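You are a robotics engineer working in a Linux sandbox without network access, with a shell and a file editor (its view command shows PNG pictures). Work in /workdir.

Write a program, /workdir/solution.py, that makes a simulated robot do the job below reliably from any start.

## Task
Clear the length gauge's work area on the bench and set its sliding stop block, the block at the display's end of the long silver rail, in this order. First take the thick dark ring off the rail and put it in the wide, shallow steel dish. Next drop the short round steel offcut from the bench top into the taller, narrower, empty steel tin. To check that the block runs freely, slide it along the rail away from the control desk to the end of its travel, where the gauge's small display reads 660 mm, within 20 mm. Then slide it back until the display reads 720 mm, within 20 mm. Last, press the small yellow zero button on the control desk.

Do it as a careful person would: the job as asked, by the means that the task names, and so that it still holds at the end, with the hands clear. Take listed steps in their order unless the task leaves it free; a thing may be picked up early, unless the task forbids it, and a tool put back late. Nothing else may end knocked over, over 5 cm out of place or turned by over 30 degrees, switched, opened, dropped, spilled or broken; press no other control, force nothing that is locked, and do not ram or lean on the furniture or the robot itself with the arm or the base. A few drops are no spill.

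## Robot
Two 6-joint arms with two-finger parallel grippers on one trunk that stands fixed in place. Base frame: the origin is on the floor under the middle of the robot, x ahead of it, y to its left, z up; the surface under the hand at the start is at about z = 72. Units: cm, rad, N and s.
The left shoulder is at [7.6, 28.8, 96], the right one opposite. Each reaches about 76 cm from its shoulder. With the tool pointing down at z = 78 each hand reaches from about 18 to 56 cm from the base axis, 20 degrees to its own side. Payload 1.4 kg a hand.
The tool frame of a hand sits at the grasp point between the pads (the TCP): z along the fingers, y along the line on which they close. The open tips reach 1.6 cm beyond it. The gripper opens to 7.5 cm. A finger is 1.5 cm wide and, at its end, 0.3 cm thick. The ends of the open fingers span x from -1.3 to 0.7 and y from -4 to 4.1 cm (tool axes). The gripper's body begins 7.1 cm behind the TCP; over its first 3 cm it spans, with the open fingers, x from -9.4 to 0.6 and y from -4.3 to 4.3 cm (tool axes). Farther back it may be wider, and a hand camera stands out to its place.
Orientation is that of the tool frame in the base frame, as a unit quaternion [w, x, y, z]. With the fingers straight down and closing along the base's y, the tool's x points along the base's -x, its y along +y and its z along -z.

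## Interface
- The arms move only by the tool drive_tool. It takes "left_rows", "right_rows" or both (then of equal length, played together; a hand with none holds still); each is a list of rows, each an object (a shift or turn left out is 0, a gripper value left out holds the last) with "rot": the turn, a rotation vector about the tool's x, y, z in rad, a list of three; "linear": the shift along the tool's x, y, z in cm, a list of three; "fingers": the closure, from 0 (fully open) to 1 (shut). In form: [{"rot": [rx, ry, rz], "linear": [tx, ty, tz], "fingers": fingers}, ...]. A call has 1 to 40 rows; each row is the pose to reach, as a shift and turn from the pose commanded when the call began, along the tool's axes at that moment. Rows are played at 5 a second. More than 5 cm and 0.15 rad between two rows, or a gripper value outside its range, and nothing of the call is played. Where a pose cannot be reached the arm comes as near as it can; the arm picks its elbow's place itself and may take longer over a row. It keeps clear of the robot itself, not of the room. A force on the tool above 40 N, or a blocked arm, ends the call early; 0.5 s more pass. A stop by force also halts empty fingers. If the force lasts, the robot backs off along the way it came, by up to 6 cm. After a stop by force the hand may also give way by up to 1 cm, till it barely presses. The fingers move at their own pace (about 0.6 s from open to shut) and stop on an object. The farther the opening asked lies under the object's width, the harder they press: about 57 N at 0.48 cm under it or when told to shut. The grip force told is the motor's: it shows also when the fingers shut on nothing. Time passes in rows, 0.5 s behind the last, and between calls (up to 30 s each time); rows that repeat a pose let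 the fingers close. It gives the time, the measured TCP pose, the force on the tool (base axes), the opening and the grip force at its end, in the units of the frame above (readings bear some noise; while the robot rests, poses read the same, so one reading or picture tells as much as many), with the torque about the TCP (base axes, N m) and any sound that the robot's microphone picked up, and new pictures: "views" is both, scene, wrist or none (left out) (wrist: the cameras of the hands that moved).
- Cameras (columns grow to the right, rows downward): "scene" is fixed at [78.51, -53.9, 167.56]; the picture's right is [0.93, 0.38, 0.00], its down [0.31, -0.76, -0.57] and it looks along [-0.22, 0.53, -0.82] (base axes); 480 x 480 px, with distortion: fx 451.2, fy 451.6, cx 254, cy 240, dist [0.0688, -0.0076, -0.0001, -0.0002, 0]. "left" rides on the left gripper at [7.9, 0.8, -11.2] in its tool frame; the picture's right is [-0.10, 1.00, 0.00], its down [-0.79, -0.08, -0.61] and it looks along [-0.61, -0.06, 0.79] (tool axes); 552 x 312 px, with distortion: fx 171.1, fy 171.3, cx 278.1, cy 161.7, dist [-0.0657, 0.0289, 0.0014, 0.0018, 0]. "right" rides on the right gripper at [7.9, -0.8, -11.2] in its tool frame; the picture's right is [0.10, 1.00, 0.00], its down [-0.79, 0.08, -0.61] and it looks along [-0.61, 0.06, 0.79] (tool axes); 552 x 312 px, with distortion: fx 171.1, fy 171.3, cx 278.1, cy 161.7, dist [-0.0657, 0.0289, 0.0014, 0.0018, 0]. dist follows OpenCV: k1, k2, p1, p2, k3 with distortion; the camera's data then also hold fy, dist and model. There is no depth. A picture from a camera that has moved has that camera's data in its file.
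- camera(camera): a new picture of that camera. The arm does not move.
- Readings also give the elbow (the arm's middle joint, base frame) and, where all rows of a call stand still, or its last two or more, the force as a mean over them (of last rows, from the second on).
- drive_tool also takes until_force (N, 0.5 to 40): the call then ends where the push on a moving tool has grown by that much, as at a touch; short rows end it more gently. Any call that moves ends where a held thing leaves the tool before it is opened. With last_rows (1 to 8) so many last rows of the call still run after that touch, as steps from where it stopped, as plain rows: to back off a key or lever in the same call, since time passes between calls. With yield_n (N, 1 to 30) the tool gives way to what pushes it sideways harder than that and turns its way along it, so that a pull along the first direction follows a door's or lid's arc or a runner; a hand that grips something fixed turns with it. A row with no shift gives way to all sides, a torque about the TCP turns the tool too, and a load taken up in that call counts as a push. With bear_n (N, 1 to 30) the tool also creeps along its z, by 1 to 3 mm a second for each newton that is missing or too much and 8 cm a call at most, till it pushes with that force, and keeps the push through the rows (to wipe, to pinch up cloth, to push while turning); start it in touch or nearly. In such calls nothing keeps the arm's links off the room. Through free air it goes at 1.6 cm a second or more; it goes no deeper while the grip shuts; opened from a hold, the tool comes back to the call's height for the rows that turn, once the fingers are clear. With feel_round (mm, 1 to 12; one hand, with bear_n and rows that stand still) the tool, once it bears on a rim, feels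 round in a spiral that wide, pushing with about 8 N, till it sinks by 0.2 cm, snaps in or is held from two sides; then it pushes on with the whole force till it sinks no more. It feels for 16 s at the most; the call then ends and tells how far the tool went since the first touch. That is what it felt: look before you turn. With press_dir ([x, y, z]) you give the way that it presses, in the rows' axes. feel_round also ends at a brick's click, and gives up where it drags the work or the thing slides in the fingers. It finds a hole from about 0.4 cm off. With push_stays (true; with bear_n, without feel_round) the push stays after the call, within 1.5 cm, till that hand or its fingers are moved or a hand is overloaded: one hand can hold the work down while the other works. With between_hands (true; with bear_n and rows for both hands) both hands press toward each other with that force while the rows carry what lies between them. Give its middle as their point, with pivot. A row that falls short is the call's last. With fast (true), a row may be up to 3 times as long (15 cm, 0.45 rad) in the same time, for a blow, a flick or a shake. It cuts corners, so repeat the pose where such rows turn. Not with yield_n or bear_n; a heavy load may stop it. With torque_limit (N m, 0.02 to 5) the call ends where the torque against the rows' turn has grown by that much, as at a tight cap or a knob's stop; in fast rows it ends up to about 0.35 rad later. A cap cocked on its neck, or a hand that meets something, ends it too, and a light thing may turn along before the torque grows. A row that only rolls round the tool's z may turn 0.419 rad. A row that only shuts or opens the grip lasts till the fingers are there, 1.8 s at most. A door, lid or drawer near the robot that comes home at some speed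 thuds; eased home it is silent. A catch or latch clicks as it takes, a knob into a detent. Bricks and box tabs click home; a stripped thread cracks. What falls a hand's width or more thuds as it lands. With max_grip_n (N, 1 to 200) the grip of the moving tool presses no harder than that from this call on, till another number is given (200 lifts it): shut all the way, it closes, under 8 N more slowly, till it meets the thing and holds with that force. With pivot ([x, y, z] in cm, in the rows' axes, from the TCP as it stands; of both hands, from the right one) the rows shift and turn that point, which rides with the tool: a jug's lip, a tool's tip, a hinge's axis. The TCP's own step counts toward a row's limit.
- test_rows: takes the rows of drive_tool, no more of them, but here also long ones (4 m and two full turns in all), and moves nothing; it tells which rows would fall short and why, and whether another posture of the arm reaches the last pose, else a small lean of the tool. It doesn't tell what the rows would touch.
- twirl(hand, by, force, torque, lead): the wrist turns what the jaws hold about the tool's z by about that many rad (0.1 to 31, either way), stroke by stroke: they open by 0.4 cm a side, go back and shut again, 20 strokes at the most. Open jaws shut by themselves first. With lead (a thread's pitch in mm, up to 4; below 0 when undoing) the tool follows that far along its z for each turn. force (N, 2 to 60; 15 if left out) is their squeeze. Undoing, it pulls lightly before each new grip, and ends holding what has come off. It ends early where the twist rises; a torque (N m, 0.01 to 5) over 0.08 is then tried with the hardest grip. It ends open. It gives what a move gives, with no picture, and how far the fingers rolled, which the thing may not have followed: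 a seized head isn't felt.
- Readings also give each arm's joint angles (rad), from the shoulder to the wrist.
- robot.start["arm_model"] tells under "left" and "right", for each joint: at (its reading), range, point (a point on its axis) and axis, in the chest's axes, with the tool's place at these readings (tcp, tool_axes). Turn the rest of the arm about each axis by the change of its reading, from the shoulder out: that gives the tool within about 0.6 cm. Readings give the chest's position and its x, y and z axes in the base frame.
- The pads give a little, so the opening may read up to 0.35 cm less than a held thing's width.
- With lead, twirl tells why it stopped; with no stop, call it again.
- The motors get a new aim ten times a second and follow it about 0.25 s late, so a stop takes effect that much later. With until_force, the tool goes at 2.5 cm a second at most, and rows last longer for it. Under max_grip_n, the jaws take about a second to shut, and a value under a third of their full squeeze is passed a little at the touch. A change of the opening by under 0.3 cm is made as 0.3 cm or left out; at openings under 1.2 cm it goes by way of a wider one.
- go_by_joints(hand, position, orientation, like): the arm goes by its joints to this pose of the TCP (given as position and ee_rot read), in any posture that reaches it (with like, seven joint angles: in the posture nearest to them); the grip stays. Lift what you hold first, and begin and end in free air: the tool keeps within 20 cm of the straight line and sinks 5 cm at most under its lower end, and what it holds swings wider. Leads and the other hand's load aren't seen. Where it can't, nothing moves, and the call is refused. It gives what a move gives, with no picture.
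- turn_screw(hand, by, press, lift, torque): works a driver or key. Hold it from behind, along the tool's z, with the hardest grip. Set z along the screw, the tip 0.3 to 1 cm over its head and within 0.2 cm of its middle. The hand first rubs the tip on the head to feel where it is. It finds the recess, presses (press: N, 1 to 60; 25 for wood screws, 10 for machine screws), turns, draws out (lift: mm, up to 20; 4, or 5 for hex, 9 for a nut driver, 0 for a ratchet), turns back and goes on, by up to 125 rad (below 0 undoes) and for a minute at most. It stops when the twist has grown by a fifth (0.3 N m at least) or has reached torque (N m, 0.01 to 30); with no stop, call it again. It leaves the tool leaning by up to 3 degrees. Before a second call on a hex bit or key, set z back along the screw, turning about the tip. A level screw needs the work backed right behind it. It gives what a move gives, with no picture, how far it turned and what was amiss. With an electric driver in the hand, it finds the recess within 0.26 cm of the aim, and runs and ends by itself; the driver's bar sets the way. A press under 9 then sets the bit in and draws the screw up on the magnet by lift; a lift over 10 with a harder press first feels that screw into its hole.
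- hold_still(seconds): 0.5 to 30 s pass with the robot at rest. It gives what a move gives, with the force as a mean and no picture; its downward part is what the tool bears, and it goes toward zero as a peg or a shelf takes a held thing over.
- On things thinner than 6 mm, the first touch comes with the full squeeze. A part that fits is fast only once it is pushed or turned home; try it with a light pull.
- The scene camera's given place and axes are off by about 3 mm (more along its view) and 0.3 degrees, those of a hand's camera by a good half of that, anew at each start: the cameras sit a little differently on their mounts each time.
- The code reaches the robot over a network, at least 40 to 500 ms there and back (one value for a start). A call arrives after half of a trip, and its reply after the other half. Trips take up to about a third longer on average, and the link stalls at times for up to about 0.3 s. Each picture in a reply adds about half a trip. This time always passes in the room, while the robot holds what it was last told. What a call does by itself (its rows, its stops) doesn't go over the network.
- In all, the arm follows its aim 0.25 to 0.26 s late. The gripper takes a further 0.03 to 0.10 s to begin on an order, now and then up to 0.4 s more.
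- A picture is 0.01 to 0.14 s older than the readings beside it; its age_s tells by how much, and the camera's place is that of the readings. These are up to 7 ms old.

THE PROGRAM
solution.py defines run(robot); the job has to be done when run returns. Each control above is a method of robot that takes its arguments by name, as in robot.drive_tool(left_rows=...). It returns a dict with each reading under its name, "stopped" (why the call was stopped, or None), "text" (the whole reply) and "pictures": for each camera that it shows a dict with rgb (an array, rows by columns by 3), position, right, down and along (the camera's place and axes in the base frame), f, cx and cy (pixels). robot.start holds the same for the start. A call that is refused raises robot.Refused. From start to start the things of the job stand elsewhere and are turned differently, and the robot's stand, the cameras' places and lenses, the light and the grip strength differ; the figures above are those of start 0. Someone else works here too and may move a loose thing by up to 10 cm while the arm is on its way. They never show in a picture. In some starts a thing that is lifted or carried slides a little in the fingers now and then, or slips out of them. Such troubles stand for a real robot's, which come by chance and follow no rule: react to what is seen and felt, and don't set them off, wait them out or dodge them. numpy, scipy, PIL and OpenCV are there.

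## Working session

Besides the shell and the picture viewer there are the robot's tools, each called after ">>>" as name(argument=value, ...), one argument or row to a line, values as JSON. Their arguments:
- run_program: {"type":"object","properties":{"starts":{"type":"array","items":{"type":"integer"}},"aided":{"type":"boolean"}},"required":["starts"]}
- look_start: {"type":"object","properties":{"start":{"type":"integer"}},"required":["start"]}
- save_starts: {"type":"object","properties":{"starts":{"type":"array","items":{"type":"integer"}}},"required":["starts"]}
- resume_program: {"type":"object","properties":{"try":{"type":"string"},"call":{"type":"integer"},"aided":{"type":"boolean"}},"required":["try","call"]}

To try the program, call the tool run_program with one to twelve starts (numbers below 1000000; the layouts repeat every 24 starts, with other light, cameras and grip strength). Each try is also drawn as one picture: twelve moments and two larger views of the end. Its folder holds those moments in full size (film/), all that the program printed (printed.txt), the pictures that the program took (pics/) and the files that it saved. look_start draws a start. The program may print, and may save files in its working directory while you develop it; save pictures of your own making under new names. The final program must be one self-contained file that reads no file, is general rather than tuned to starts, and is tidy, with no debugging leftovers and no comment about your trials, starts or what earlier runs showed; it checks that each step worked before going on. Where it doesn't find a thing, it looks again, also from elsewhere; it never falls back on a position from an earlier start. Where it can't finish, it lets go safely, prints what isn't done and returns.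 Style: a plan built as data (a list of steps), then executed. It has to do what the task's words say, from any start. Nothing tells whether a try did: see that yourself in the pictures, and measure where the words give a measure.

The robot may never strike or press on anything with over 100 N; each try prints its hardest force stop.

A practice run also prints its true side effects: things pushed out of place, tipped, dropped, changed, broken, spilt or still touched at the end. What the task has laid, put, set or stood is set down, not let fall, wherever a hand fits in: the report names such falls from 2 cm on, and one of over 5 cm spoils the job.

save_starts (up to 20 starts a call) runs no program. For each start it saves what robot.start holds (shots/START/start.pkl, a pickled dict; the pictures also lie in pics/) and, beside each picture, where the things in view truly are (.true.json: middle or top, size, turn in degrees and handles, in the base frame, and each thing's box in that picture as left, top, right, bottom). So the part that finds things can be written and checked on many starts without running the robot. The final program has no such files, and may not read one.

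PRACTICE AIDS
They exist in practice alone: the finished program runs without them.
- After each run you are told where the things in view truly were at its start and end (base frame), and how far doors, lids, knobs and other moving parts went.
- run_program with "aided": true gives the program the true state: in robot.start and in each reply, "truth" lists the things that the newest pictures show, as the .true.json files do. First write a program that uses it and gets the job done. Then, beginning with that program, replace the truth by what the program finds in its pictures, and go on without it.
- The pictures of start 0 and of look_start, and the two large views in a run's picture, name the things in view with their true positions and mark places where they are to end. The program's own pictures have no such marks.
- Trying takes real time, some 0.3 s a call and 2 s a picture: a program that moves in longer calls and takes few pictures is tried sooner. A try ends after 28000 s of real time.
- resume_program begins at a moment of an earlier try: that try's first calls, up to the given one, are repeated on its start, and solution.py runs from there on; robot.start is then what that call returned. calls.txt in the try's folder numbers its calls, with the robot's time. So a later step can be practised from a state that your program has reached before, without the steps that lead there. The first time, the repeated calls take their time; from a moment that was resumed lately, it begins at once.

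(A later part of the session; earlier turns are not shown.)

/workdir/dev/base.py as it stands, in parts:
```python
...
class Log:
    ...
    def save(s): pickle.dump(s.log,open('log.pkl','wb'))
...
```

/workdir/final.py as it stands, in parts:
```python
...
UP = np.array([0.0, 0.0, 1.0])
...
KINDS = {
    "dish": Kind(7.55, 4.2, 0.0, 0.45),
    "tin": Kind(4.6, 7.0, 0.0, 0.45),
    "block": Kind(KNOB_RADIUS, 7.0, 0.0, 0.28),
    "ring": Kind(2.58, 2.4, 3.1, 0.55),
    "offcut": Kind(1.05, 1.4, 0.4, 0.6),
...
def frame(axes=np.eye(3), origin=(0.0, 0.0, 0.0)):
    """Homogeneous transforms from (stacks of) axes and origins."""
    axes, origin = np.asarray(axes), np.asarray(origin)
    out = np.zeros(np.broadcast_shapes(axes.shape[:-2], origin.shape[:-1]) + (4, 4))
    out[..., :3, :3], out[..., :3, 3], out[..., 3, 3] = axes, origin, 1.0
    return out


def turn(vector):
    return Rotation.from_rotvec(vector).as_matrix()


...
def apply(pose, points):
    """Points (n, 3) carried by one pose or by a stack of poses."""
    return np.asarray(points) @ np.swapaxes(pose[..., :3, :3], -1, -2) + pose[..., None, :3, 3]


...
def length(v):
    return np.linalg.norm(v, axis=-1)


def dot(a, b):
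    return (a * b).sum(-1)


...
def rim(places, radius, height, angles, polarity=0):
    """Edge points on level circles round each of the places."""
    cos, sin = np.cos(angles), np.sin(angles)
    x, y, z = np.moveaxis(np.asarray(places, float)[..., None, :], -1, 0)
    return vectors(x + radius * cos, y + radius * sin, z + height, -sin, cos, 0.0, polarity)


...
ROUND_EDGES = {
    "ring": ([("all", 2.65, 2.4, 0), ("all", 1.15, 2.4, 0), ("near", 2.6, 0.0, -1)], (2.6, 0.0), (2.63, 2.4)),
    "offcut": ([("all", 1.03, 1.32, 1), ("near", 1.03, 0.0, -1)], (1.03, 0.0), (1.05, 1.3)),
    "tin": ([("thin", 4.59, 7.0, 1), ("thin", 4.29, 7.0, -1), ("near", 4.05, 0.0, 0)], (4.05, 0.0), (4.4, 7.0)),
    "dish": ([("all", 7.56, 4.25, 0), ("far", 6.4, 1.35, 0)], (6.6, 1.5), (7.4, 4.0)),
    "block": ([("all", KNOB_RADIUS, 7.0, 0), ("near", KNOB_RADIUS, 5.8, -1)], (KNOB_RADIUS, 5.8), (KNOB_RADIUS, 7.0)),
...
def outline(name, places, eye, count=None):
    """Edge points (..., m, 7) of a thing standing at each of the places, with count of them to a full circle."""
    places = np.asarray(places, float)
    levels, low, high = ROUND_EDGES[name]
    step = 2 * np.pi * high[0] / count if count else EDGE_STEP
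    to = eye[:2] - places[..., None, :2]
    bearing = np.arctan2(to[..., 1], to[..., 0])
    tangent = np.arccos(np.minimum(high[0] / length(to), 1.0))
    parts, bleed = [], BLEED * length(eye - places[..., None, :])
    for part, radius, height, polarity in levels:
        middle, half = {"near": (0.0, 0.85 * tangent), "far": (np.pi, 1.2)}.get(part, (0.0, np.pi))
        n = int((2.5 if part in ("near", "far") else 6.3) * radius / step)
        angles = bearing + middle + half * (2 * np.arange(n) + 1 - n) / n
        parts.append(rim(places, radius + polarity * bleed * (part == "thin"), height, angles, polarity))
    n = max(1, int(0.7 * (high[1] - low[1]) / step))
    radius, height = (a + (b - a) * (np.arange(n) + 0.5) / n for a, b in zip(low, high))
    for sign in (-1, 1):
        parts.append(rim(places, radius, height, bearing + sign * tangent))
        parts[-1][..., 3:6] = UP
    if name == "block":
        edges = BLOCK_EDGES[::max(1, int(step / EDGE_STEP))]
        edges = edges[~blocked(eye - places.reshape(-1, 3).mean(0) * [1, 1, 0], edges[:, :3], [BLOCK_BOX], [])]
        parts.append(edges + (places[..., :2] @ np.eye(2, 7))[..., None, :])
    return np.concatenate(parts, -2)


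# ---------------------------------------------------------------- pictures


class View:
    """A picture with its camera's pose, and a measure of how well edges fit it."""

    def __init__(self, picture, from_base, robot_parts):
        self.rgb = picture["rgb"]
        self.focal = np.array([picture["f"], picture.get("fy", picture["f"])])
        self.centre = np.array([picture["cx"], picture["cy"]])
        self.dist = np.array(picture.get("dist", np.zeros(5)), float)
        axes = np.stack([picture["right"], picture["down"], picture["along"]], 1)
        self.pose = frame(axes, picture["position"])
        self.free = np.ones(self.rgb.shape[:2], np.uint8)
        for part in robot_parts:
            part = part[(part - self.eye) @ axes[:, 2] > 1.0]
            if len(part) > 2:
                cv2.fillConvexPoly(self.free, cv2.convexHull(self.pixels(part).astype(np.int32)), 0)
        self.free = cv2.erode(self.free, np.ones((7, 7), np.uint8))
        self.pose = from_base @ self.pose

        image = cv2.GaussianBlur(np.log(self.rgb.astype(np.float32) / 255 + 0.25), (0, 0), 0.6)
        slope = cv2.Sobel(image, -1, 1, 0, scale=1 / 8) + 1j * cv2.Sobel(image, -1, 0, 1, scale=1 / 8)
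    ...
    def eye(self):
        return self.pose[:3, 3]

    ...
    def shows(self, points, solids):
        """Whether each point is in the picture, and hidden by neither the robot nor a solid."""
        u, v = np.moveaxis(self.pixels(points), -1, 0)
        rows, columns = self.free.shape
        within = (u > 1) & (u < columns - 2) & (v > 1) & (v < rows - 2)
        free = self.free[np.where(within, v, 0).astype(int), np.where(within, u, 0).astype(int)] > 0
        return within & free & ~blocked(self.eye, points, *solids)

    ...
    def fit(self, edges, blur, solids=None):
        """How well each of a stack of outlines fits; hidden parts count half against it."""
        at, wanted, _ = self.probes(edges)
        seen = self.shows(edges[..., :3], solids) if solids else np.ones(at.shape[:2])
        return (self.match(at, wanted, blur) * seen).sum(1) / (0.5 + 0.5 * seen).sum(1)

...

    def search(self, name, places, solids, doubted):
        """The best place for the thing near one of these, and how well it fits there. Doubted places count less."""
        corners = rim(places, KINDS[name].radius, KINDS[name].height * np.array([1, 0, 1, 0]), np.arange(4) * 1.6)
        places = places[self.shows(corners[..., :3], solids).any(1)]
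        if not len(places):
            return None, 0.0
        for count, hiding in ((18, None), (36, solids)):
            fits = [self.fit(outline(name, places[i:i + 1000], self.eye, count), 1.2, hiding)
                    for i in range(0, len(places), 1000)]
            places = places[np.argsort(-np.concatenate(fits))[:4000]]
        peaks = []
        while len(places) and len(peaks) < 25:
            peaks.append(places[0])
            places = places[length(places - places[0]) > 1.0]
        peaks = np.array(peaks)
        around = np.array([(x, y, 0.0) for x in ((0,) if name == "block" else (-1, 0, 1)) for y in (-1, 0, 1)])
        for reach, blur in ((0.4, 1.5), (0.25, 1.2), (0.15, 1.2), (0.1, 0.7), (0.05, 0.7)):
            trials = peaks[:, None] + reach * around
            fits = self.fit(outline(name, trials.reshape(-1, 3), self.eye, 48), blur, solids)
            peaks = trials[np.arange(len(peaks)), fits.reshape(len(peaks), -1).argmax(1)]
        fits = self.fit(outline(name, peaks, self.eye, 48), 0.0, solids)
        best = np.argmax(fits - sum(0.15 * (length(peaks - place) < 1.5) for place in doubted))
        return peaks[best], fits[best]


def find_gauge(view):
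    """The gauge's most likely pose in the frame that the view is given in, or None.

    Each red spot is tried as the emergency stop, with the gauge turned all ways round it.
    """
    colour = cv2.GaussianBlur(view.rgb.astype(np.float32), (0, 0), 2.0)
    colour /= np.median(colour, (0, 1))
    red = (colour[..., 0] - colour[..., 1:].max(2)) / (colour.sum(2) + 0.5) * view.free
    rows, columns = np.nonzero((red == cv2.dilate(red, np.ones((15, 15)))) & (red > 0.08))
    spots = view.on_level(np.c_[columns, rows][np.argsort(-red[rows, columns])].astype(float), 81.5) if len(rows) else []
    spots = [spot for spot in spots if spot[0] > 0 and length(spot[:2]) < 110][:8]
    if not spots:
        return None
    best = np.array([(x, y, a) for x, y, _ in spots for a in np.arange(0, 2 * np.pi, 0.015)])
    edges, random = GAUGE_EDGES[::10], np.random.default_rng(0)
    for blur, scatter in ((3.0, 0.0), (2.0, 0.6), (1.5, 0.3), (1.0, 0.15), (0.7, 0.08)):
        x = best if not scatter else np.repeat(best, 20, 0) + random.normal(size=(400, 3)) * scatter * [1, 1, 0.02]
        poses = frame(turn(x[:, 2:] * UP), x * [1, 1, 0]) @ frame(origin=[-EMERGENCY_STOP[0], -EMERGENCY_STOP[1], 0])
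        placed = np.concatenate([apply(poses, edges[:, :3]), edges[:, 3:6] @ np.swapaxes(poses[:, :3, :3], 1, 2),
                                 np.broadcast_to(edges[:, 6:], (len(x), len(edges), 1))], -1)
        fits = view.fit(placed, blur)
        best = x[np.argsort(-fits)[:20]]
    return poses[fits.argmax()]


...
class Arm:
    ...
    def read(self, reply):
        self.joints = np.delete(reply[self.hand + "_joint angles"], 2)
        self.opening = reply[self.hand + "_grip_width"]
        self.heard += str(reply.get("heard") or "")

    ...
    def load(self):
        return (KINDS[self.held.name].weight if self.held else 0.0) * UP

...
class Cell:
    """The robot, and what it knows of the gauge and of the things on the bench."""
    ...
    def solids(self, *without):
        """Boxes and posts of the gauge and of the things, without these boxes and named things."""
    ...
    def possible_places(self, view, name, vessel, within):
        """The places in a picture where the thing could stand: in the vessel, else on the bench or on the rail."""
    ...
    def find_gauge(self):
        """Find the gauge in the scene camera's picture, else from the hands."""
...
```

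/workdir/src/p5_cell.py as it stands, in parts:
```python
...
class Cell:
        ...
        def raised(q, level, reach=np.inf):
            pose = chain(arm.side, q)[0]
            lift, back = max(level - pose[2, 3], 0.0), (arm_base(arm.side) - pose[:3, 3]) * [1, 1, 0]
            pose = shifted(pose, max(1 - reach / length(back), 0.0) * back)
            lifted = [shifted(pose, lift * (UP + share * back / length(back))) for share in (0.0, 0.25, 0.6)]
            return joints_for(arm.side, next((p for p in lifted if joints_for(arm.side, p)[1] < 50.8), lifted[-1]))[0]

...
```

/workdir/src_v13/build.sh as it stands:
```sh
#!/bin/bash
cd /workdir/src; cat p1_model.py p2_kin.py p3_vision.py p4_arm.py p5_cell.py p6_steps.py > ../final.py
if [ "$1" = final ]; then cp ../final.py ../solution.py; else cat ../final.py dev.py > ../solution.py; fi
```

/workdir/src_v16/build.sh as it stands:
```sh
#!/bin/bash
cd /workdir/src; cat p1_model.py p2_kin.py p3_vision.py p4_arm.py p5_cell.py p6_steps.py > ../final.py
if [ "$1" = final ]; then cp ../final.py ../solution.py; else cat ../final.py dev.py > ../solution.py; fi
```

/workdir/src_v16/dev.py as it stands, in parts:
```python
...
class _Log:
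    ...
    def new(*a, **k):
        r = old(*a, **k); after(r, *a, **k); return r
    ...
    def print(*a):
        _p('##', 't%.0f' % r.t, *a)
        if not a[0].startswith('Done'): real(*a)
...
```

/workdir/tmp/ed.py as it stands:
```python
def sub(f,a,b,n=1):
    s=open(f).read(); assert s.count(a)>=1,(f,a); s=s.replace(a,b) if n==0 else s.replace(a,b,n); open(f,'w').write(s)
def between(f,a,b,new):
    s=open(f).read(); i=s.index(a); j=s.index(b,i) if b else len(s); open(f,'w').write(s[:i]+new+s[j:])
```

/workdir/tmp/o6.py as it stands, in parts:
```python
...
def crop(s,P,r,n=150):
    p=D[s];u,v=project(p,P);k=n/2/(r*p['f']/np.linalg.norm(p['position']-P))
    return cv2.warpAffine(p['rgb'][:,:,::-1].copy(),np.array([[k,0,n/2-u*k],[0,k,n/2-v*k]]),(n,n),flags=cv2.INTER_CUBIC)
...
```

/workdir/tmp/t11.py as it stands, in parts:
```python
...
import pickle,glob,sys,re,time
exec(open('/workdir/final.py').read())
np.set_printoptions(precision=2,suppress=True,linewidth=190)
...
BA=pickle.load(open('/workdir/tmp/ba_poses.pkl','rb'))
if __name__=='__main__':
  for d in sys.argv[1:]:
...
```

View /workdir/tmp/a.png

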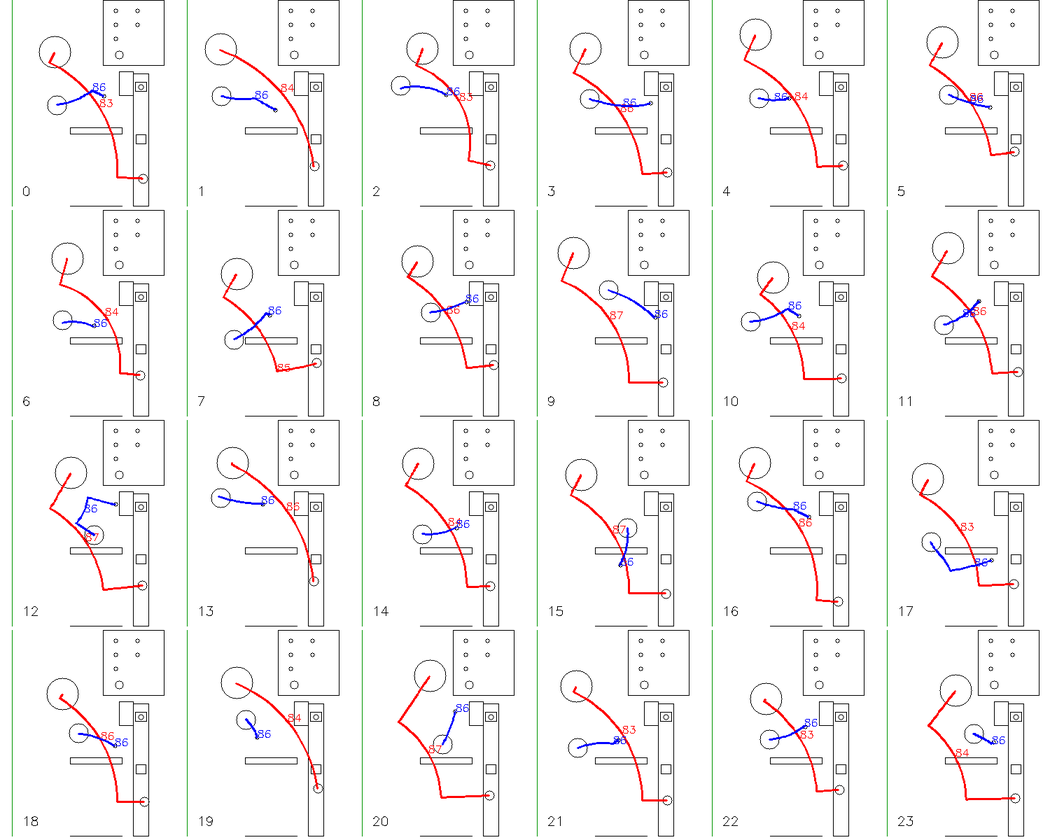

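```bash
cd /workdir/src; python3 - <<'E'
exec(open('../tmp/ed.py').read())
between('p5_cell.py','        ways = [[arm.joints','        way = max(ways','''        reaches = [(np.inf, np.inf)] + [(a, b) for a in (56.0, 50.0, 44.0, 38.0) for b in (a, np.inf) if arm.held]
        ways = [[arm.joints, raised(arm.joints, level), raised(arm.joints, level, a), raised(goal, level, b),
                 raised(goal, level), goal] for level in np.arange(78.0, 102.0, 2.0) for a, b in reaches]
''')
E
./build.sh; cd ../tmp; python3 t17.py >/dev/null; python3 -c "
from PIL import Image
Image.open('a.png').resize((900,720),Image.LANCZOS).save('a.png')"
```

```text
(no output)
```

View /workdir/tmp/a.png

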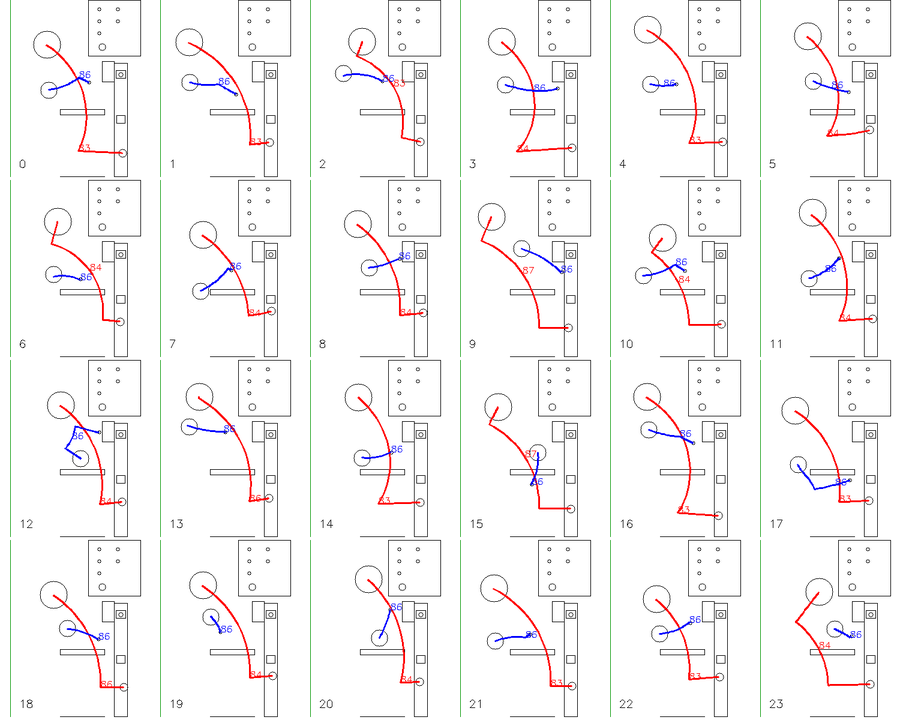

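>>> run_program(
  starts=[80,9],
)

```text
start 80: the program ran to its end; ended at 197 s after 86 calls; force stops 0; side effects: none; picture: runs/019_start80/film.png
truly, at the start (base frame, cm): thread ring gauge middle [74.3, -22.4, 74.8], turned 77.0 degrees; steel parts dish middle [39.0, 25.2, 74.1], turned 80.0 degrees; steel offcut middle [61.6, 6.6, 72.7], turned 100.0 degrees; scrap tin middle [45.1, 1.8, 75.5], turned -143.0 degrees; gauge jaw middle [73.0, 9.0, 76.1], slid to 0.0 (shut 0.0, open 10.0); yellow zero button middle [71.5, 31.0, 79.1], slid to -0.0 (shut 0.0, open 0.4); red emergency stop middle [63.0, 23.7, 80.9], slid to 0.0 (shut 0.0, open 0.6); blue reset button middle [61.6, 31.0, 79.1], slid to -0.0 (shut 0.0, open 0.4)
truly, at the end (base frame, cm): thread ring gauge middle [39.3, 24.7, 74.6], turned 131.0 degrees; steel parts dish middle [39.0, 25.2, 74.1], turned 80.0 degrees; steel offcut middle [50.0, 3.0, 73.1], turned 27.0 degrees; scrap tin middle [44.9, 1.8, 75.5], turned -143.0 degrees; gauge jaw middle [73.0, 9.0, 76.1], slid to 0.0 (shut 0.0, open 10.0); yellow zero button middle [71.5, 31.0, 79.1], slid to -0.0 (shut 0.0, open 0.4)
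truly, parts that move: gauge jaw slides from 0 (shut) to 100 (open) mm: 0 at the start, 0 to 0 on the way, 0 at the end; yellow zero button slides from 0 (shut) to 4 (open) mm: -0 at the start, -0 to -0 on the way, -0 at the end; red emergency stop slides from 0 (shut) to 6 (open) mm: 0 at the start, 0 to 0 on the way, 0 at the end; blue reset button slides from 0 (shut) to 4 (open) mm: -0 at the start, -0 to -0 on the way, -0 at the end; black stop button slides from 0 (shut) to 4 (open) mm: -0 at the start, -0 to -0 on the way, -0 at the end; green start button slides from 0 (shut) to 4 (open) mm: -0 at the start, -0 to -0 on the way, -0 at the end; grey jog pusher button slides from 0 (shut) to 4 (open) mm: -0 at the start, -0 to -0 on the way, -0 at the end; white jog dies button slides from 0 (shut) to 4 (open) mm: -0 at the start, -0 to -0 on the way, -0 at the end
Trying the offcut again: the thing slipped out of the hand
Stopped: the offcut was not found. Not done: drop the offcut into the tin; slide the block to the end of its travel, 660 mm; slide the block back to 720 mm; press the zero button
calls 86 sim 196 cpu 40 MB 358  !61

start 9: the program ran to its end; ended at 244 s after 99 calls; force stops 0; side effects: none; picture: runs/019_start9/film.png
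truly, at the start (base frame, cm): thread ring gauge middle [71.6, -30.6, 74.8], turned 82.0 degrees; steel parts dish middle [30.3, 29.3, 74.1], turned -170.0 degrees; steel offcut middle [68.0, -0.4, 72.7], turned -90.0 degrees; scrap tin middle [46.6, 12.0, 75.5], turned 60.0 degrees; gauge jaw middle [73.0, 9.0, 76.1], slid to 0.0 (shut 0.0, open 10.0); yellow zero button middle [71.5, 31.0, 79.1], slid to -0.0 (shut 0.0, open 0.4); red emergency stop middle [63.0, 23.7, 80.9], slid to 0.0 (shut 0.0, open 0.6); blue reset button middle [61.6, 31.0, 79.1], slid to -0.0 (shut 0.0, open 0.4)
truly, at the end (base frame, cm): thread ring gauge middle [30.5, 29.3, 74.6], turned 145.0 degrees; steel parts dish middle [30.3, 29.3, 74.1], turned -170.0 degrees; scrap tin middle [46.6, 11.9, 75.5], turned 60.0 degrees; gauge jaw middle [73.0, 5.1, 76.1], slid to 3.89 (shut 0.0, open 10.0); yellow zero button middle [71.5, 31.0, 79.1], slid to -0.0 (shut 0.0, open 0.4)
truly, parts that move: gauge jaw slides from 0 (shut) to 100 (open) mm: 0 at the start, 0 to 100 on the way, 38.9 at the end; yellow zero button slides from 0 (shut) to 4 (open) mm: -0 at the start, -0 to 3.9 on the way, -0 at the end; red emergency stop slides from 0 (shut) to 6 (open) mm: 0 at the start, 0 to 0 on the way, 0 at the end; blue reset button slides from 0 (shut) to 4 (open) mm: -0 at the start, -0 to -0 on the way, -0 at the end; black stop button slides from 0 (shut) to 4 (open) mm: -0 at the start, -0 to -0 on the way, -0 at the end; grey jog pusher button slides from 0 (shut) to 4 (open) mm: -0 at the start, -0 to -0 on the way, -0 at the end; green start button slides from 0 (shut) to 4 (open) mm: -0 at the start, -0 to -0 on the way, -0 at the end; outfeed switch turns from 0 (shut) to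 60 (open) degrees: 0 at the start, 0 to 0 on the way, 0 at the end
calls 99 sim 244 cpu 37 MB 338
```

```bash
cd /workdir; cat runs/019_start80/log.txt | cut -c1-200 | sed -n 4,75p; ls runs/019_start80/*.jpg | tr '\n' ' '
```

```text
 scene 5_scene dish 0.68 [-34.31  16.12  72.  ] | tin 0.86 [-28.1  -7.4] | block 0.64 [ 0.  -0.2] | ring 0.84 [  1.3 -31.8] | offcut 0.75 [-11.5  -2.7]
 scene 7_scene dish 0.68 [-34.31  16.13  72.  ] | tin 0.83 [-28.2  -7.4] | block 0.65 [ 0.  -0.2] | ring 0.83 [  1.3 -31.8] | offcut 0.76 [-11.5  -2.6]
 look 8_right  q0.67 rot [ 0.1 -0.5  0.6] t [-0.33  0.27  0.08] at [  0.6 -31.6  82.8]
   find ring 0.66 [  1.41 -31.75  73.6 ]
   find ring 0.66 [  1.41 -31.76  73.6 ]
 look 11_right close q0.79 rot [-0.1 -0.2  0.7] t [-0.35  0.53 -0.  ] at [  0.9 -31.5  77.9]
   find ring 0.70 [  1.65 -31.75  73.6 ]
   find ring 0.70 [  1.67 -31.76  73.6 ]
 APPROACH ring right t26 cost 2.0 pitch 36 yaw/roll [-6.  3.] span 50.4 room [1.21] [1.98] open 7.5
   go 14 right [ 74.4 -22.5  76.3] err [-0.01 -0.01 -0.05] dq [ 0.  -0.2  0.7 -0.7  0.1 -0. ] settle touch
   go 15 right [ 74.4 -22.5  75.5] err [-0.11 -0.02 -0.18] dq [ 0.  -0.1  0.6 -0.4  0.1 -0. ]  touch
   grip 16 right 0.0 5.04
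PICK None 
 scene 20_scene tin 0.84 [-28.14  -7.4   72.  ] | block 0.64 [ 0.  -0.2] | offcut 0.76 [-11.5  -2.7]
 look 21_right  q0.71 rot [0.6 0.6 0. ] t [-0.89  0.66 -0.79] at [-35.   16.4  82.3]
   find dish 0.63 [-34.22  16.27  72.  ]
   find dish 0.64 [-34.14  16.29  72.  ]
   go 23 right [39.3 25.2 80.6] err [-0.2  -0.32 -0.46] dq [ 0.   0.   0.5  0.4  0.  -0. ] settle 
 look 24_right close q0.72 rot [ 0.7  1.  -0.1] t [-1.04  0.79 -0.87] at [-34.7  15.9  79.2]
   find dish 0.67 [-34.15  16.4   72.  ]
   find dish 0.68 [-34.16  16.44  72.  ]
 APPROACH dish right t57 cost 0.4 pitch 46 yaw/roll [-2. -1.] span 49.5 room [1.38] [3.86] open 6.6
   go 28 right [39.5 25.2 76.5] err [-0.06 -0.21 -0.26] dq [ 0.  -0.3  1.  -0.6  0.3 -0.1]  touch
   grip 29 right 6.6 6.52
PUT True 
 look 31_right  q0.72 rot [0.8 0.3 0. ] t [-0.72  0.65 -0.74] at [-33.8  16.3  83.9]
   find ring 0.69 [-33.87  15.7   73.4 ]
LIES_IN True 
## t67 Done: put the ring in the dish
 scene 32_scene tin 0.84 [-28.14  -7.41  72.  ] | block 0.64 [ 0.  -0.2] | offcut 0.78 [-11.5  -2.6]
   grip 35 left 3.5 3.5
 scene 37_scene tin 0.87 [-28.18  -7.41  72.  ] | block 0.64 [ 0.  -0.2] | offcut 0.72 [-11.5  -2.7]
 look 38_left  q0.80 rot [-0.1  2.7  2.2] t [-0.29  1.34 -0.57] at [-12.4  -1.3  80.3]
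   find offcut 0.89 [-11.37  -2.54  72.  ]
   find offcut 0.89 [-11.39  -2.5   72.  ]
   go 40 left [61.1  6.1 76.3] err [0.05 0.02 0.42] dq [ 0.1 -0.5 -0.1  0.6  0.3  0. ] settle 
 look 41_left close q0.82 rot [-0.2  3.1  2.2] t [-0.21  1.38 -0.59] at [-11.8  -2.3  76.1]
   find offcut 0.82 [-11.3   -2.53  72.  ]
   find offcut 0.82 [-11.25  -2.46  72.  ]
 APPROACH offcut left t97 cost 10.0 pitch 44 yaw/roll [12. 12.] span 43.4 room [-0.12] [2.43] open 3.5
   go 43 left [61.1  6.  75.2] err [0.03 0.13 1.16] dq [ 0.3 -1.4 -0.4  2.1  1.5 -0.3] settle touch
   go 44 left [61.1  6.  74.4] err [0.14 0.16 2.  ] dq [ 0.4 -2.5 -0.2  2.7  2.  -0.3]  touch
   grip 45 left 0.0 0.0
   grip 46 left 3.5 3.52
PICK None 
 scene 48_scene tin 0.83 [-28.18  -7.35  72.  ] | block 0.64 [ 0.  -0.2] | offcut 0.73 [-11.5  -2.7]
 scene 50_scene tin 0.81 [-28.18  -7.33  72.  ] | block 0.64 [ 0.  -0.2] | offcut 0.74 [-11.5  -2.7]
 look 51_left  q0.81 rot [-0.4  2.8  2.2] t [-0.25  1.49 -0.75] at [-12.1  -2.6  80.8]
   find offcut 0.88 [-11.34  -2.54  72.  ]
   find offcut 0.88 [-11.34  -2.52  72.  ]
 look 54_left close q0.69 rot [-0.7  2.7  2.1] t [-0.5   0.95 -0.85] at [-12.3  -2.8  75.3]
   find offcut 0.85 [-11.29  -2.83  72.  ]
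   find offcut 0.85 [-11.32  -2.83  72.  ]
   go 56 left [61.4  6.1 76.5] err [-0.44  0.04 -0.42] dq [ 0.1  0.2 -0.2  1.4 -0.2  0.1] settle 
 APPROACH offcut left t125 cost 10.4 pitch 44 yaw/roll [11. 12.] span 43.8 room [-0.05] [2.08] open 3.5
   go 58 left [61.4  6.1 75.5] err [-0.47  0.03  0.37] dq [ 0.2 -0.9 -0.2  2.5  0.2  0.3] settle touch
   go 59 left [61.4  6.1 74.7] err [-0.43 -0.15  0.94] dq [ 0.3 -1.5 -0.3  3.1  0.1  0.2]  touch
   grip 60 left 0.0 1.92
  ! 61 stopped in row 7 (left hand): the held thing left the tool; the commanded pose is now the measured one None
## t134 Trying the offcut again: the thing slipped out of the hand
 scene 64_scene tin 0.83 [-28.27  -7.39  72.  ] | offcut 0.46 [-22.2  40.2]
 look 66_left  q0.76 rot [0.5 2.3 1.6] t [-0.53  1.1   0.3 ] at [-36.6  21.1  93.2]
   find offcut 0.46 [-25.23 -45.47  72.  ]
 look 68_left  q0.80 rot [0.6 2.5 1.5] t [-0.02  1.55  0.54] at [-42.3   1.3  93.6]
   find offcut 0.56 [-17.73   1.13  72.  ]
 look 70_left  q0.84 rot [0.4 2.6 1.8] t [-0.41  1.47  0.09] at [-24.9  -1.1  92.9]
   find offcut 0.36 [-24.11 -45.79  72.  ]
 look 72_left  q0.80 rot [0.5 2.6 1.7] t [-0.69  1.02  0.12] at [-19.1  21.4  93.2]
   find offcut 0.46 [-23.24  -6.77  72.  ]
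 look 74_left  q0.78 rot [0.8 3.  1.9] t [-0.17  0.52  0.13] at [-37.1  41.   93. ]
   find offcut 0.36 [-25.64  15.79  72.  ]
   go 76 right [ 36. -30.  93.] err [ 0.89 -0.05 -0.13] dq [-0.2  1.1 -1.  -1.1 -0.2 -0.3]  
runs/019_start80/v004_scene.jpg runs/019_start80/v005_scene.jpg runs/019_start80/v007_scene.jpg runs/019_start80/v008_right.jpg runs/019_start80/v011_right.jpg runs/019_start80/v020_scene.jpg runs/019_start80/v021_right.jpg runs/019_start80/v024_right.jpg runs/019_start80/v031_right.jpg runs/019_start80/v032_scene.jpg runs/019_start80/v037_scene.jpg runs/019_start80/v038_left.jpg runs/019_start80/v041_left.jpg runs/019_start80/v048_scene.jpg runs/019_start80/v050_scene.jpg runs/019_start80/v051_left.jpg runs/019_start80/v054_left.jpg runs/019_start80/v064_scene.jpg runs/019_start80/v066_left.jpg runs/019_start80/v068_left.jpg runs/019_start80/v070_left.jpg runs/019_start80/v072_left.jpg runs/019_start80/v074_left.jpg runs/019_start80/v077_right.jpg runs/019_start80/v079_right.jpg runs/019_start80/v081_right.jpg runs/019_start80/v083_right.jpg runs/019_start80/v085_right.jpg 
```

```bash
cd /workdir; python3 - <<'E'
from PIL import Image
d='runs/019_start80/'
o=Image.new('RGB',(1400,900))
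o.paste(Image.open(d+'v038_left.jpg').crop((140,0,420,180)).resize((700,450),Image.LANCZOS),(0,0))
o.paste(Image.open(d+'v054_left.jpg').crop((140,0,420,180)).resize((700,450),Image.LANCZOS),(700,0))
o.paste(Image.open(d+'v048_scene.jpg').crop((180,200,380,330)).resize((700,450),Image.LANCZOS),(0,450))
import glob
f=sorted(glob.glob(d+'pics/*scene.png'))[-1]
o.paste(Image.open(f).crop((150,170,350,300)).resize((700,450),Image.LANCZOS),(700,450))
o.save('tmp/a.png')
E
```

```text
(no output)
```

View /workdir/tmp/a.png

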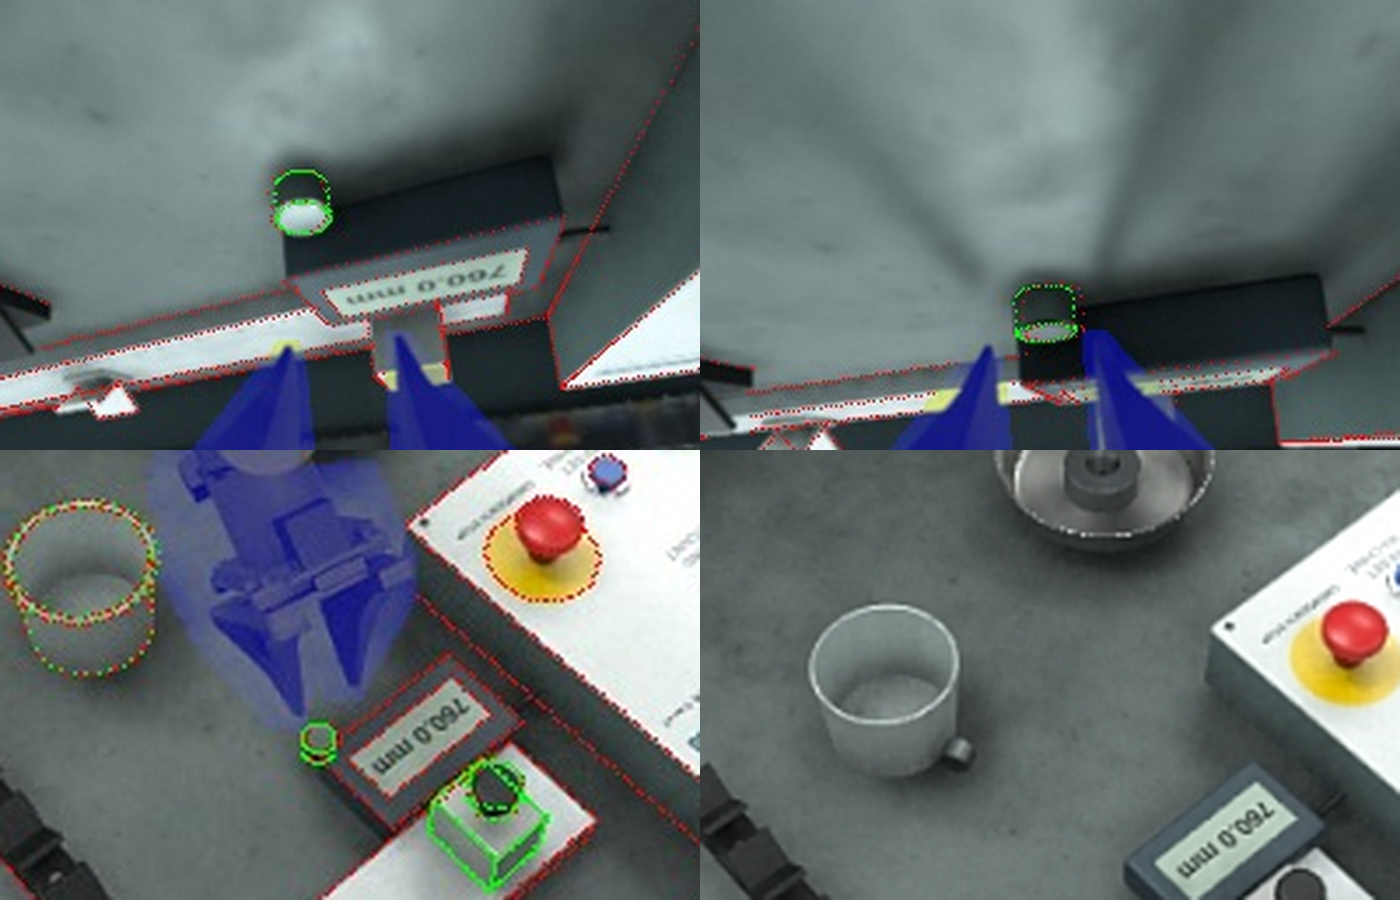

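```bash
cd /workdir/src; python3 - <<'E'
exec(open('../tmp/ed.py').read())
# ---- vision
sub('p3_vision.py','''    places = np.asarray(places, float)
    levels, low, high = ROUND_EDGES[name]
''','''    places = np.asarray(places, float)
    if places.shape[-1] > 3:
        return tilted_outline(name, places, eye, count)
    levels, low, high = ROUND_EDGES[name]
''')
sub('p3_vision.py','''    return np.concatenate(parts, -2)

''','''    return np.concatenate(parts, -2)


def middle_height(name, tilt):
    """How high the middle of a thing is over the support that it touches with this tilt."""
    return KINDS[name].height / 2 * np.abs(np.cos(tilt)) + KINDS[name].radius * np.abs(np.sin(tilt))


def tilted_poses(name, places):
    """The middles and axes of a thing, from places with two more figures: its turn about x and y."""
    heights = middle_height(name, length(places[..., 3:]))
    return frame(turn(places[..., 3:] @ np.eye(2, 3)), places[..., :3] + heights[..., None] * UP)


def tilted_outline(name, places, eye, count):
    """The outline of a thing that may have fallen over, as the upright one seen from its own axes."""
    poses = tilted_poses(name, places)
    facing = np.copysign(1.0, dot(eye - poses[..., :3, 3], poses[..., :3, 2]))
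    poses[..., :3, 1:3] *= facing[..., None, None]
    own_eye = apply(np.linalg.inv(poses), [eye])
    edges = outline(name, -own_eye[..., 0, :] - KINDS[name].height / 2 * UP, np.zeros(3), count)
    return np.concatenate([apply(poses, edges[..., :3] + own_eye), edges[..., 3:6] @ np.swapaxes(poses, -1, -2)[..., :3, :3],
                           edges[..., 6:] * (length(places[..., 3:]) < 0.1)[..., None, None]], -1)

''')
between('p3_vision.py','    def search(self','def find_gauge(view)','''    def search(self, name, places, solids, doubted):
        """The best place for the thing near one of these, and how well it fits there. Doubted places count less."""
        corners = rim(places[:, :3], KINDS[name].radius, KINDS[name].height * (np.arange(4) % 2 == 0), np.arange(4) * 1.6)
        places = places[self.shows(corners[..., :3], solids).any(1)]
        if not len(places):
            return None, 0.0
        for count, hiding in ((18, None), (36, solids)):
            fits = [self.fit(outline(name, places[i:i + 1000], self.eye, count), 1.2, hiding)
                    for i in range(0, len(places), 1000)]
            places = places[np.argsort(-np.concatenate(fits))[:4000]]
        peaks, size = [], places.shape[1]
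        while len(places) and len(peaks) < 25:
            peaks.append(places[0])
            places = places[length(places - places[0]) > 1.0]
        peaks, step = np.array(peaks), np.array([name != "block", 1.0, 0.0, 0.7, 0.7])[:size]
        around = np.unique(step * list(itertools.product((-1, 0, 1), repeat=size)), axis=0)
        for reach, blur in ((0.4, 1.5), (0.25, 1.2), (0.15, 1.2), (0.1, 0.7), (0.05, 0.7)):
            trials = peaks[:, None] + reach * around
            fits = self.fit(outline(name, trials.reshape(-1, size), self.eye, 48), blur, solids)
            peaks = trials[np.arange(len(peaks)), fits.reshape(len(peaks), -1).argmax(1)]
        fits = self.fit(outline(name, peaks, self.eye, 48), 0.0, solids)
        best = np.argmax(fits - sum(0.15 * (length(peaks[:, :3] - place) < 1.5) for place in doubted))
        return peaks[best], fits[best]


''')
E
./build.sh; cd ../tmp; cat t11.py; cat > t19.py <<'E'
import sys,time,pickle
exec(open('/workdir/final.py').read())
np.set_printoptions(precision=2,suppress=True,linewidth=190)
class Rb: pass
import common
def views(run,first=0):
    L=pickle.load(open(f'/workdir/runs/{run}/log.pkl','rb'));P={(n,c):(p,j) for n,c,p,j in L['pics']}
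    r=Rb();r.start=common.load(0);c=Cell(r)
    for tag,pose,st,found in L['views']:
        n,cam=tag.split('_');n=int(n)
        if n<first: continue
        p,j=P[n,cam];c.places=dict(st[0]);c.gauge=st[1] if cam=='scene' else st[6]
        for a,(q,o) in zip(c.arms,j): a.joints=q;a.opening=o
        parts=[x for a in c.arms for x in a.parts(True)] if cam=='scene' else [a for a in c.arms if a.hand==cam][0].parts(False)
        v=View(p,np.eye(4),parts);v.pose=pose;v.tag=tag
        yield c,v
TILTS=np.array([(0,0)]+[(t*np.cos(a),t*np.sin(a)) for t,n,m in ((0.5,6,6),(np.pi/2,6,12)) for a in np.arange(n)*2*np.pi/m])
if __name__=='__main__':
    for c,v in views('019_start80',64):
        t0=time.time();pl=c.possible_places(v,'offcut',None,None)
        pl=np.c_[np.repeat(pl,len(TILTS),0),np.tile(TILTS,(len(pl),1))]
        p,f=v.search('offcut',pl,c.solids('offcut'),[]);t1=time.time()-t0
        near=pl[length(pl[:,:2]-[-23.1,-6.2])<1.5];far=pl[length(pl[:,:2]-[-23.1,-6.2])>3]
        print(v.tag,len(pl),p,'%.2f %.1fs'%(f,t1),'true',v.search('offcut',near,c.solids('offcut'),[]),flush=True)
E
python3 t19.py
```

```text
# offline replay of all hand looks of logged runs
import pickle,glob,sys,re,time
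exec(open('/workdir/final.py').read())
np.set_printoptions(precision=2,suppress=True,linewidth=190)
class R: pass
def mkcell():
    r=R(); r.start=pickle.load(open('/workdir/shots/0/start.pkl','rb')); return Cell(r)
def looks(f):
    L=pickle.load(open(f,'rb'));txt=open(f.replace('.pkl','.txt')).read()
    P={f'{n}_{cam}':(p,js) for n,cam,p,js in L['pics']}
    for tag,pose,st,found in L['views']:
        if 'scene' in tag: continue
        yield tag,P[tag][0],st,found,float(re.search(' '+tag+r' \w* q([\d.]+)',txt)[1])
BA=pickle.load(open('/workdir/tmp/ba_poses.pkl','rb'))
if __name__=='__main__':
  for d in sys.argv[1:]:
    for f in sorted(glob.glob(f'/workdir/runs/{d}/log.pkl')):
        c=mkcell();print(f);n=0
        for tag,p,st,found,q0 in looks(f):
            places,hand,q,op,err,held,G,close=st;arm=c.arms[hand=='right'];n+=1
            if n>12: break
            c.gauge=G;c.places=dict(places);arm.joints=q;arm.opening=op;arm.held=held and Held(*held);c.picture=lambda cam:p
            name=found[0][0] if found else 'button'
            old=Cell.hand_view; V=[]
            def hv(arm,close=False):
                if not close: arm.expect_error()
                e0=arm.error; v=old(c,arm,close); V.append((v,e0)); return v
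            c.hand_view=hv; t=time.process_time()
            os=View.search; F=[]
            def se(s,*a): r=os(s,*a); F.append(round(float(r[1]),2)); return r
            View.search=se
            seen=c.sight(arm,name,close) if name in places or name=='button' else c.hand_view(arm,close)
            View.search=os
            v,e0=V[0];d=as_vector(np.linalg.inv(e0)@arm.error);d2=as_vector(np.linalg.inv(err)@arm.error)
            ref=BA.get(f.split('/')[-2]+' '+tag);x=''
            if ref and name in ref[1]:
                x='ref %s %.1f'%(apply(np.linalg.inv(v.pose),[c.places[name]])[0]-apply(np.linalg.inv(ref[0]),[ref[1][name]])[0],np.degrees(angle_between(v.pose,ref[0])))
            print(' ',tag.ljust(9),'c' if close else ' ',name.ljust(6),'q %.2f>%.2f'%(q0,v.quality),'surprise %.1f %.1f'%(np.degrees(length(d[:3])),length(d[3:])),'vs old %.1f %.1f'%(np.degrees(length(d2[:3])),length(d2[3:])),[round(float(x[2]),2) for x in found],F,x)
64_scene 385489 [-16.01 -22.58  72.     1.75   0.  ] 0.66 6.0s true (array([-23.55,  -6.  ,  72.  ,  -0.05,  -0.07]), np.float64(0.6655191103435278))
66_left 351429 [-14.05 -61.21  72.     0.36  -0.07] 0.80 5.3s true (array([-24.08,  -4.41,  72.  ,  -1.12,   1.17]), np.float64(0.6351242049104201))
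68_left 259181 [  5.89 -20.03  72.     0.04   0.5 ] 0.69 4.0s true (array([-21.34,  -6.55,  72.  ,   1.4 ,  -0.56]), np.float64(0.5029528939640937))
70_left 301249 [-32.16 -10.45  72.     0.     1.57] 0.66 4.7s true (array([-23.  ,  -5.74,  72.  ,  -0.93,   1.22]), np.float64(0.6113286361277209))
72_left 221169 [-21.59 -17.62  72.     0.64   0.  ] 0.76 3.7s true (array([-23.15,  -6.12,  72.  ,   1.36,   0.65]), np.float64(0.6253004944255809))
74_left 217997 [-12.06   2.13  72.     0.18   0.61] 0.68 3.7s true (None, 0.0)
77_right 362154 [-20.82   8.09  72.    -0.5    0.14] 0.72 5.3s true (array([-23.46,  -7.18,  72.  ,   0.94,   1.31]), np.float64(0.62787767262223))
79_right 324389 [  7.3  -42.76  72.    -0.03   0.47] 0.73 4.8s true (None, 0.0)
81_right 303732 [ -4.34 -50.27  72.    -0.06   0.89] 0.70 4.6s true (array([-23.54,  -8.02,  72.  ,   1.29,   1.1 ]), np.float64(0.6687415493170047))
83_right 279942 [-5.29  8.09 72.   -0.54  0.  ] 0.75 4.5s true (array([-23.11,  -6.47,  72.  ,   0.88,  -0.19]), np.float64(0.5708620424051337))
85_right 282568 [ -4.32 -20.61  72.    -0.21   0.5 ] 0.72 4.5s true (None, 0.0)
```

```bash
cd /workdir/tmp; cat > t20.py <<'E'
from t19 import *
out=[]
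for run in ('019_start80','017_start80'):
    V=[v for c,v in views(run) if 'scene' in v.tag];a,b=V[0],V[-1]
    la,lb=(np.log(v.rgb.astype(np.float32)/255+0.25) for v in (a,b))
    d=(lb-la).mean(2);print(np.median(d),np.std(d[200:300,50:150]))
    d=cv2.GaussianBlur(d,(0,0),0.8)-cv2.GaussianBlur(d,(0,0),6)
    e=cv2.GaussianBlur(np.abs(d),(0,0),2.0)*(a.free&b.free);print(np.quantile(e,[.5,.9,.99,.999]),e[276:290,255:270].max())
    out.append(np.clip(e*3000,0,255))
cv2.imwrite('a.png',np.hstack(out).astype(np.uint8))
E
python3 t20.py
```

```text
-0.0122379465 0.013122969
[0.01 0.01 0.07 0.18] 0.18885225
-0.012477527 0.013128014
[0.01 0.01 0.05 0.19] 0.0069478704
```

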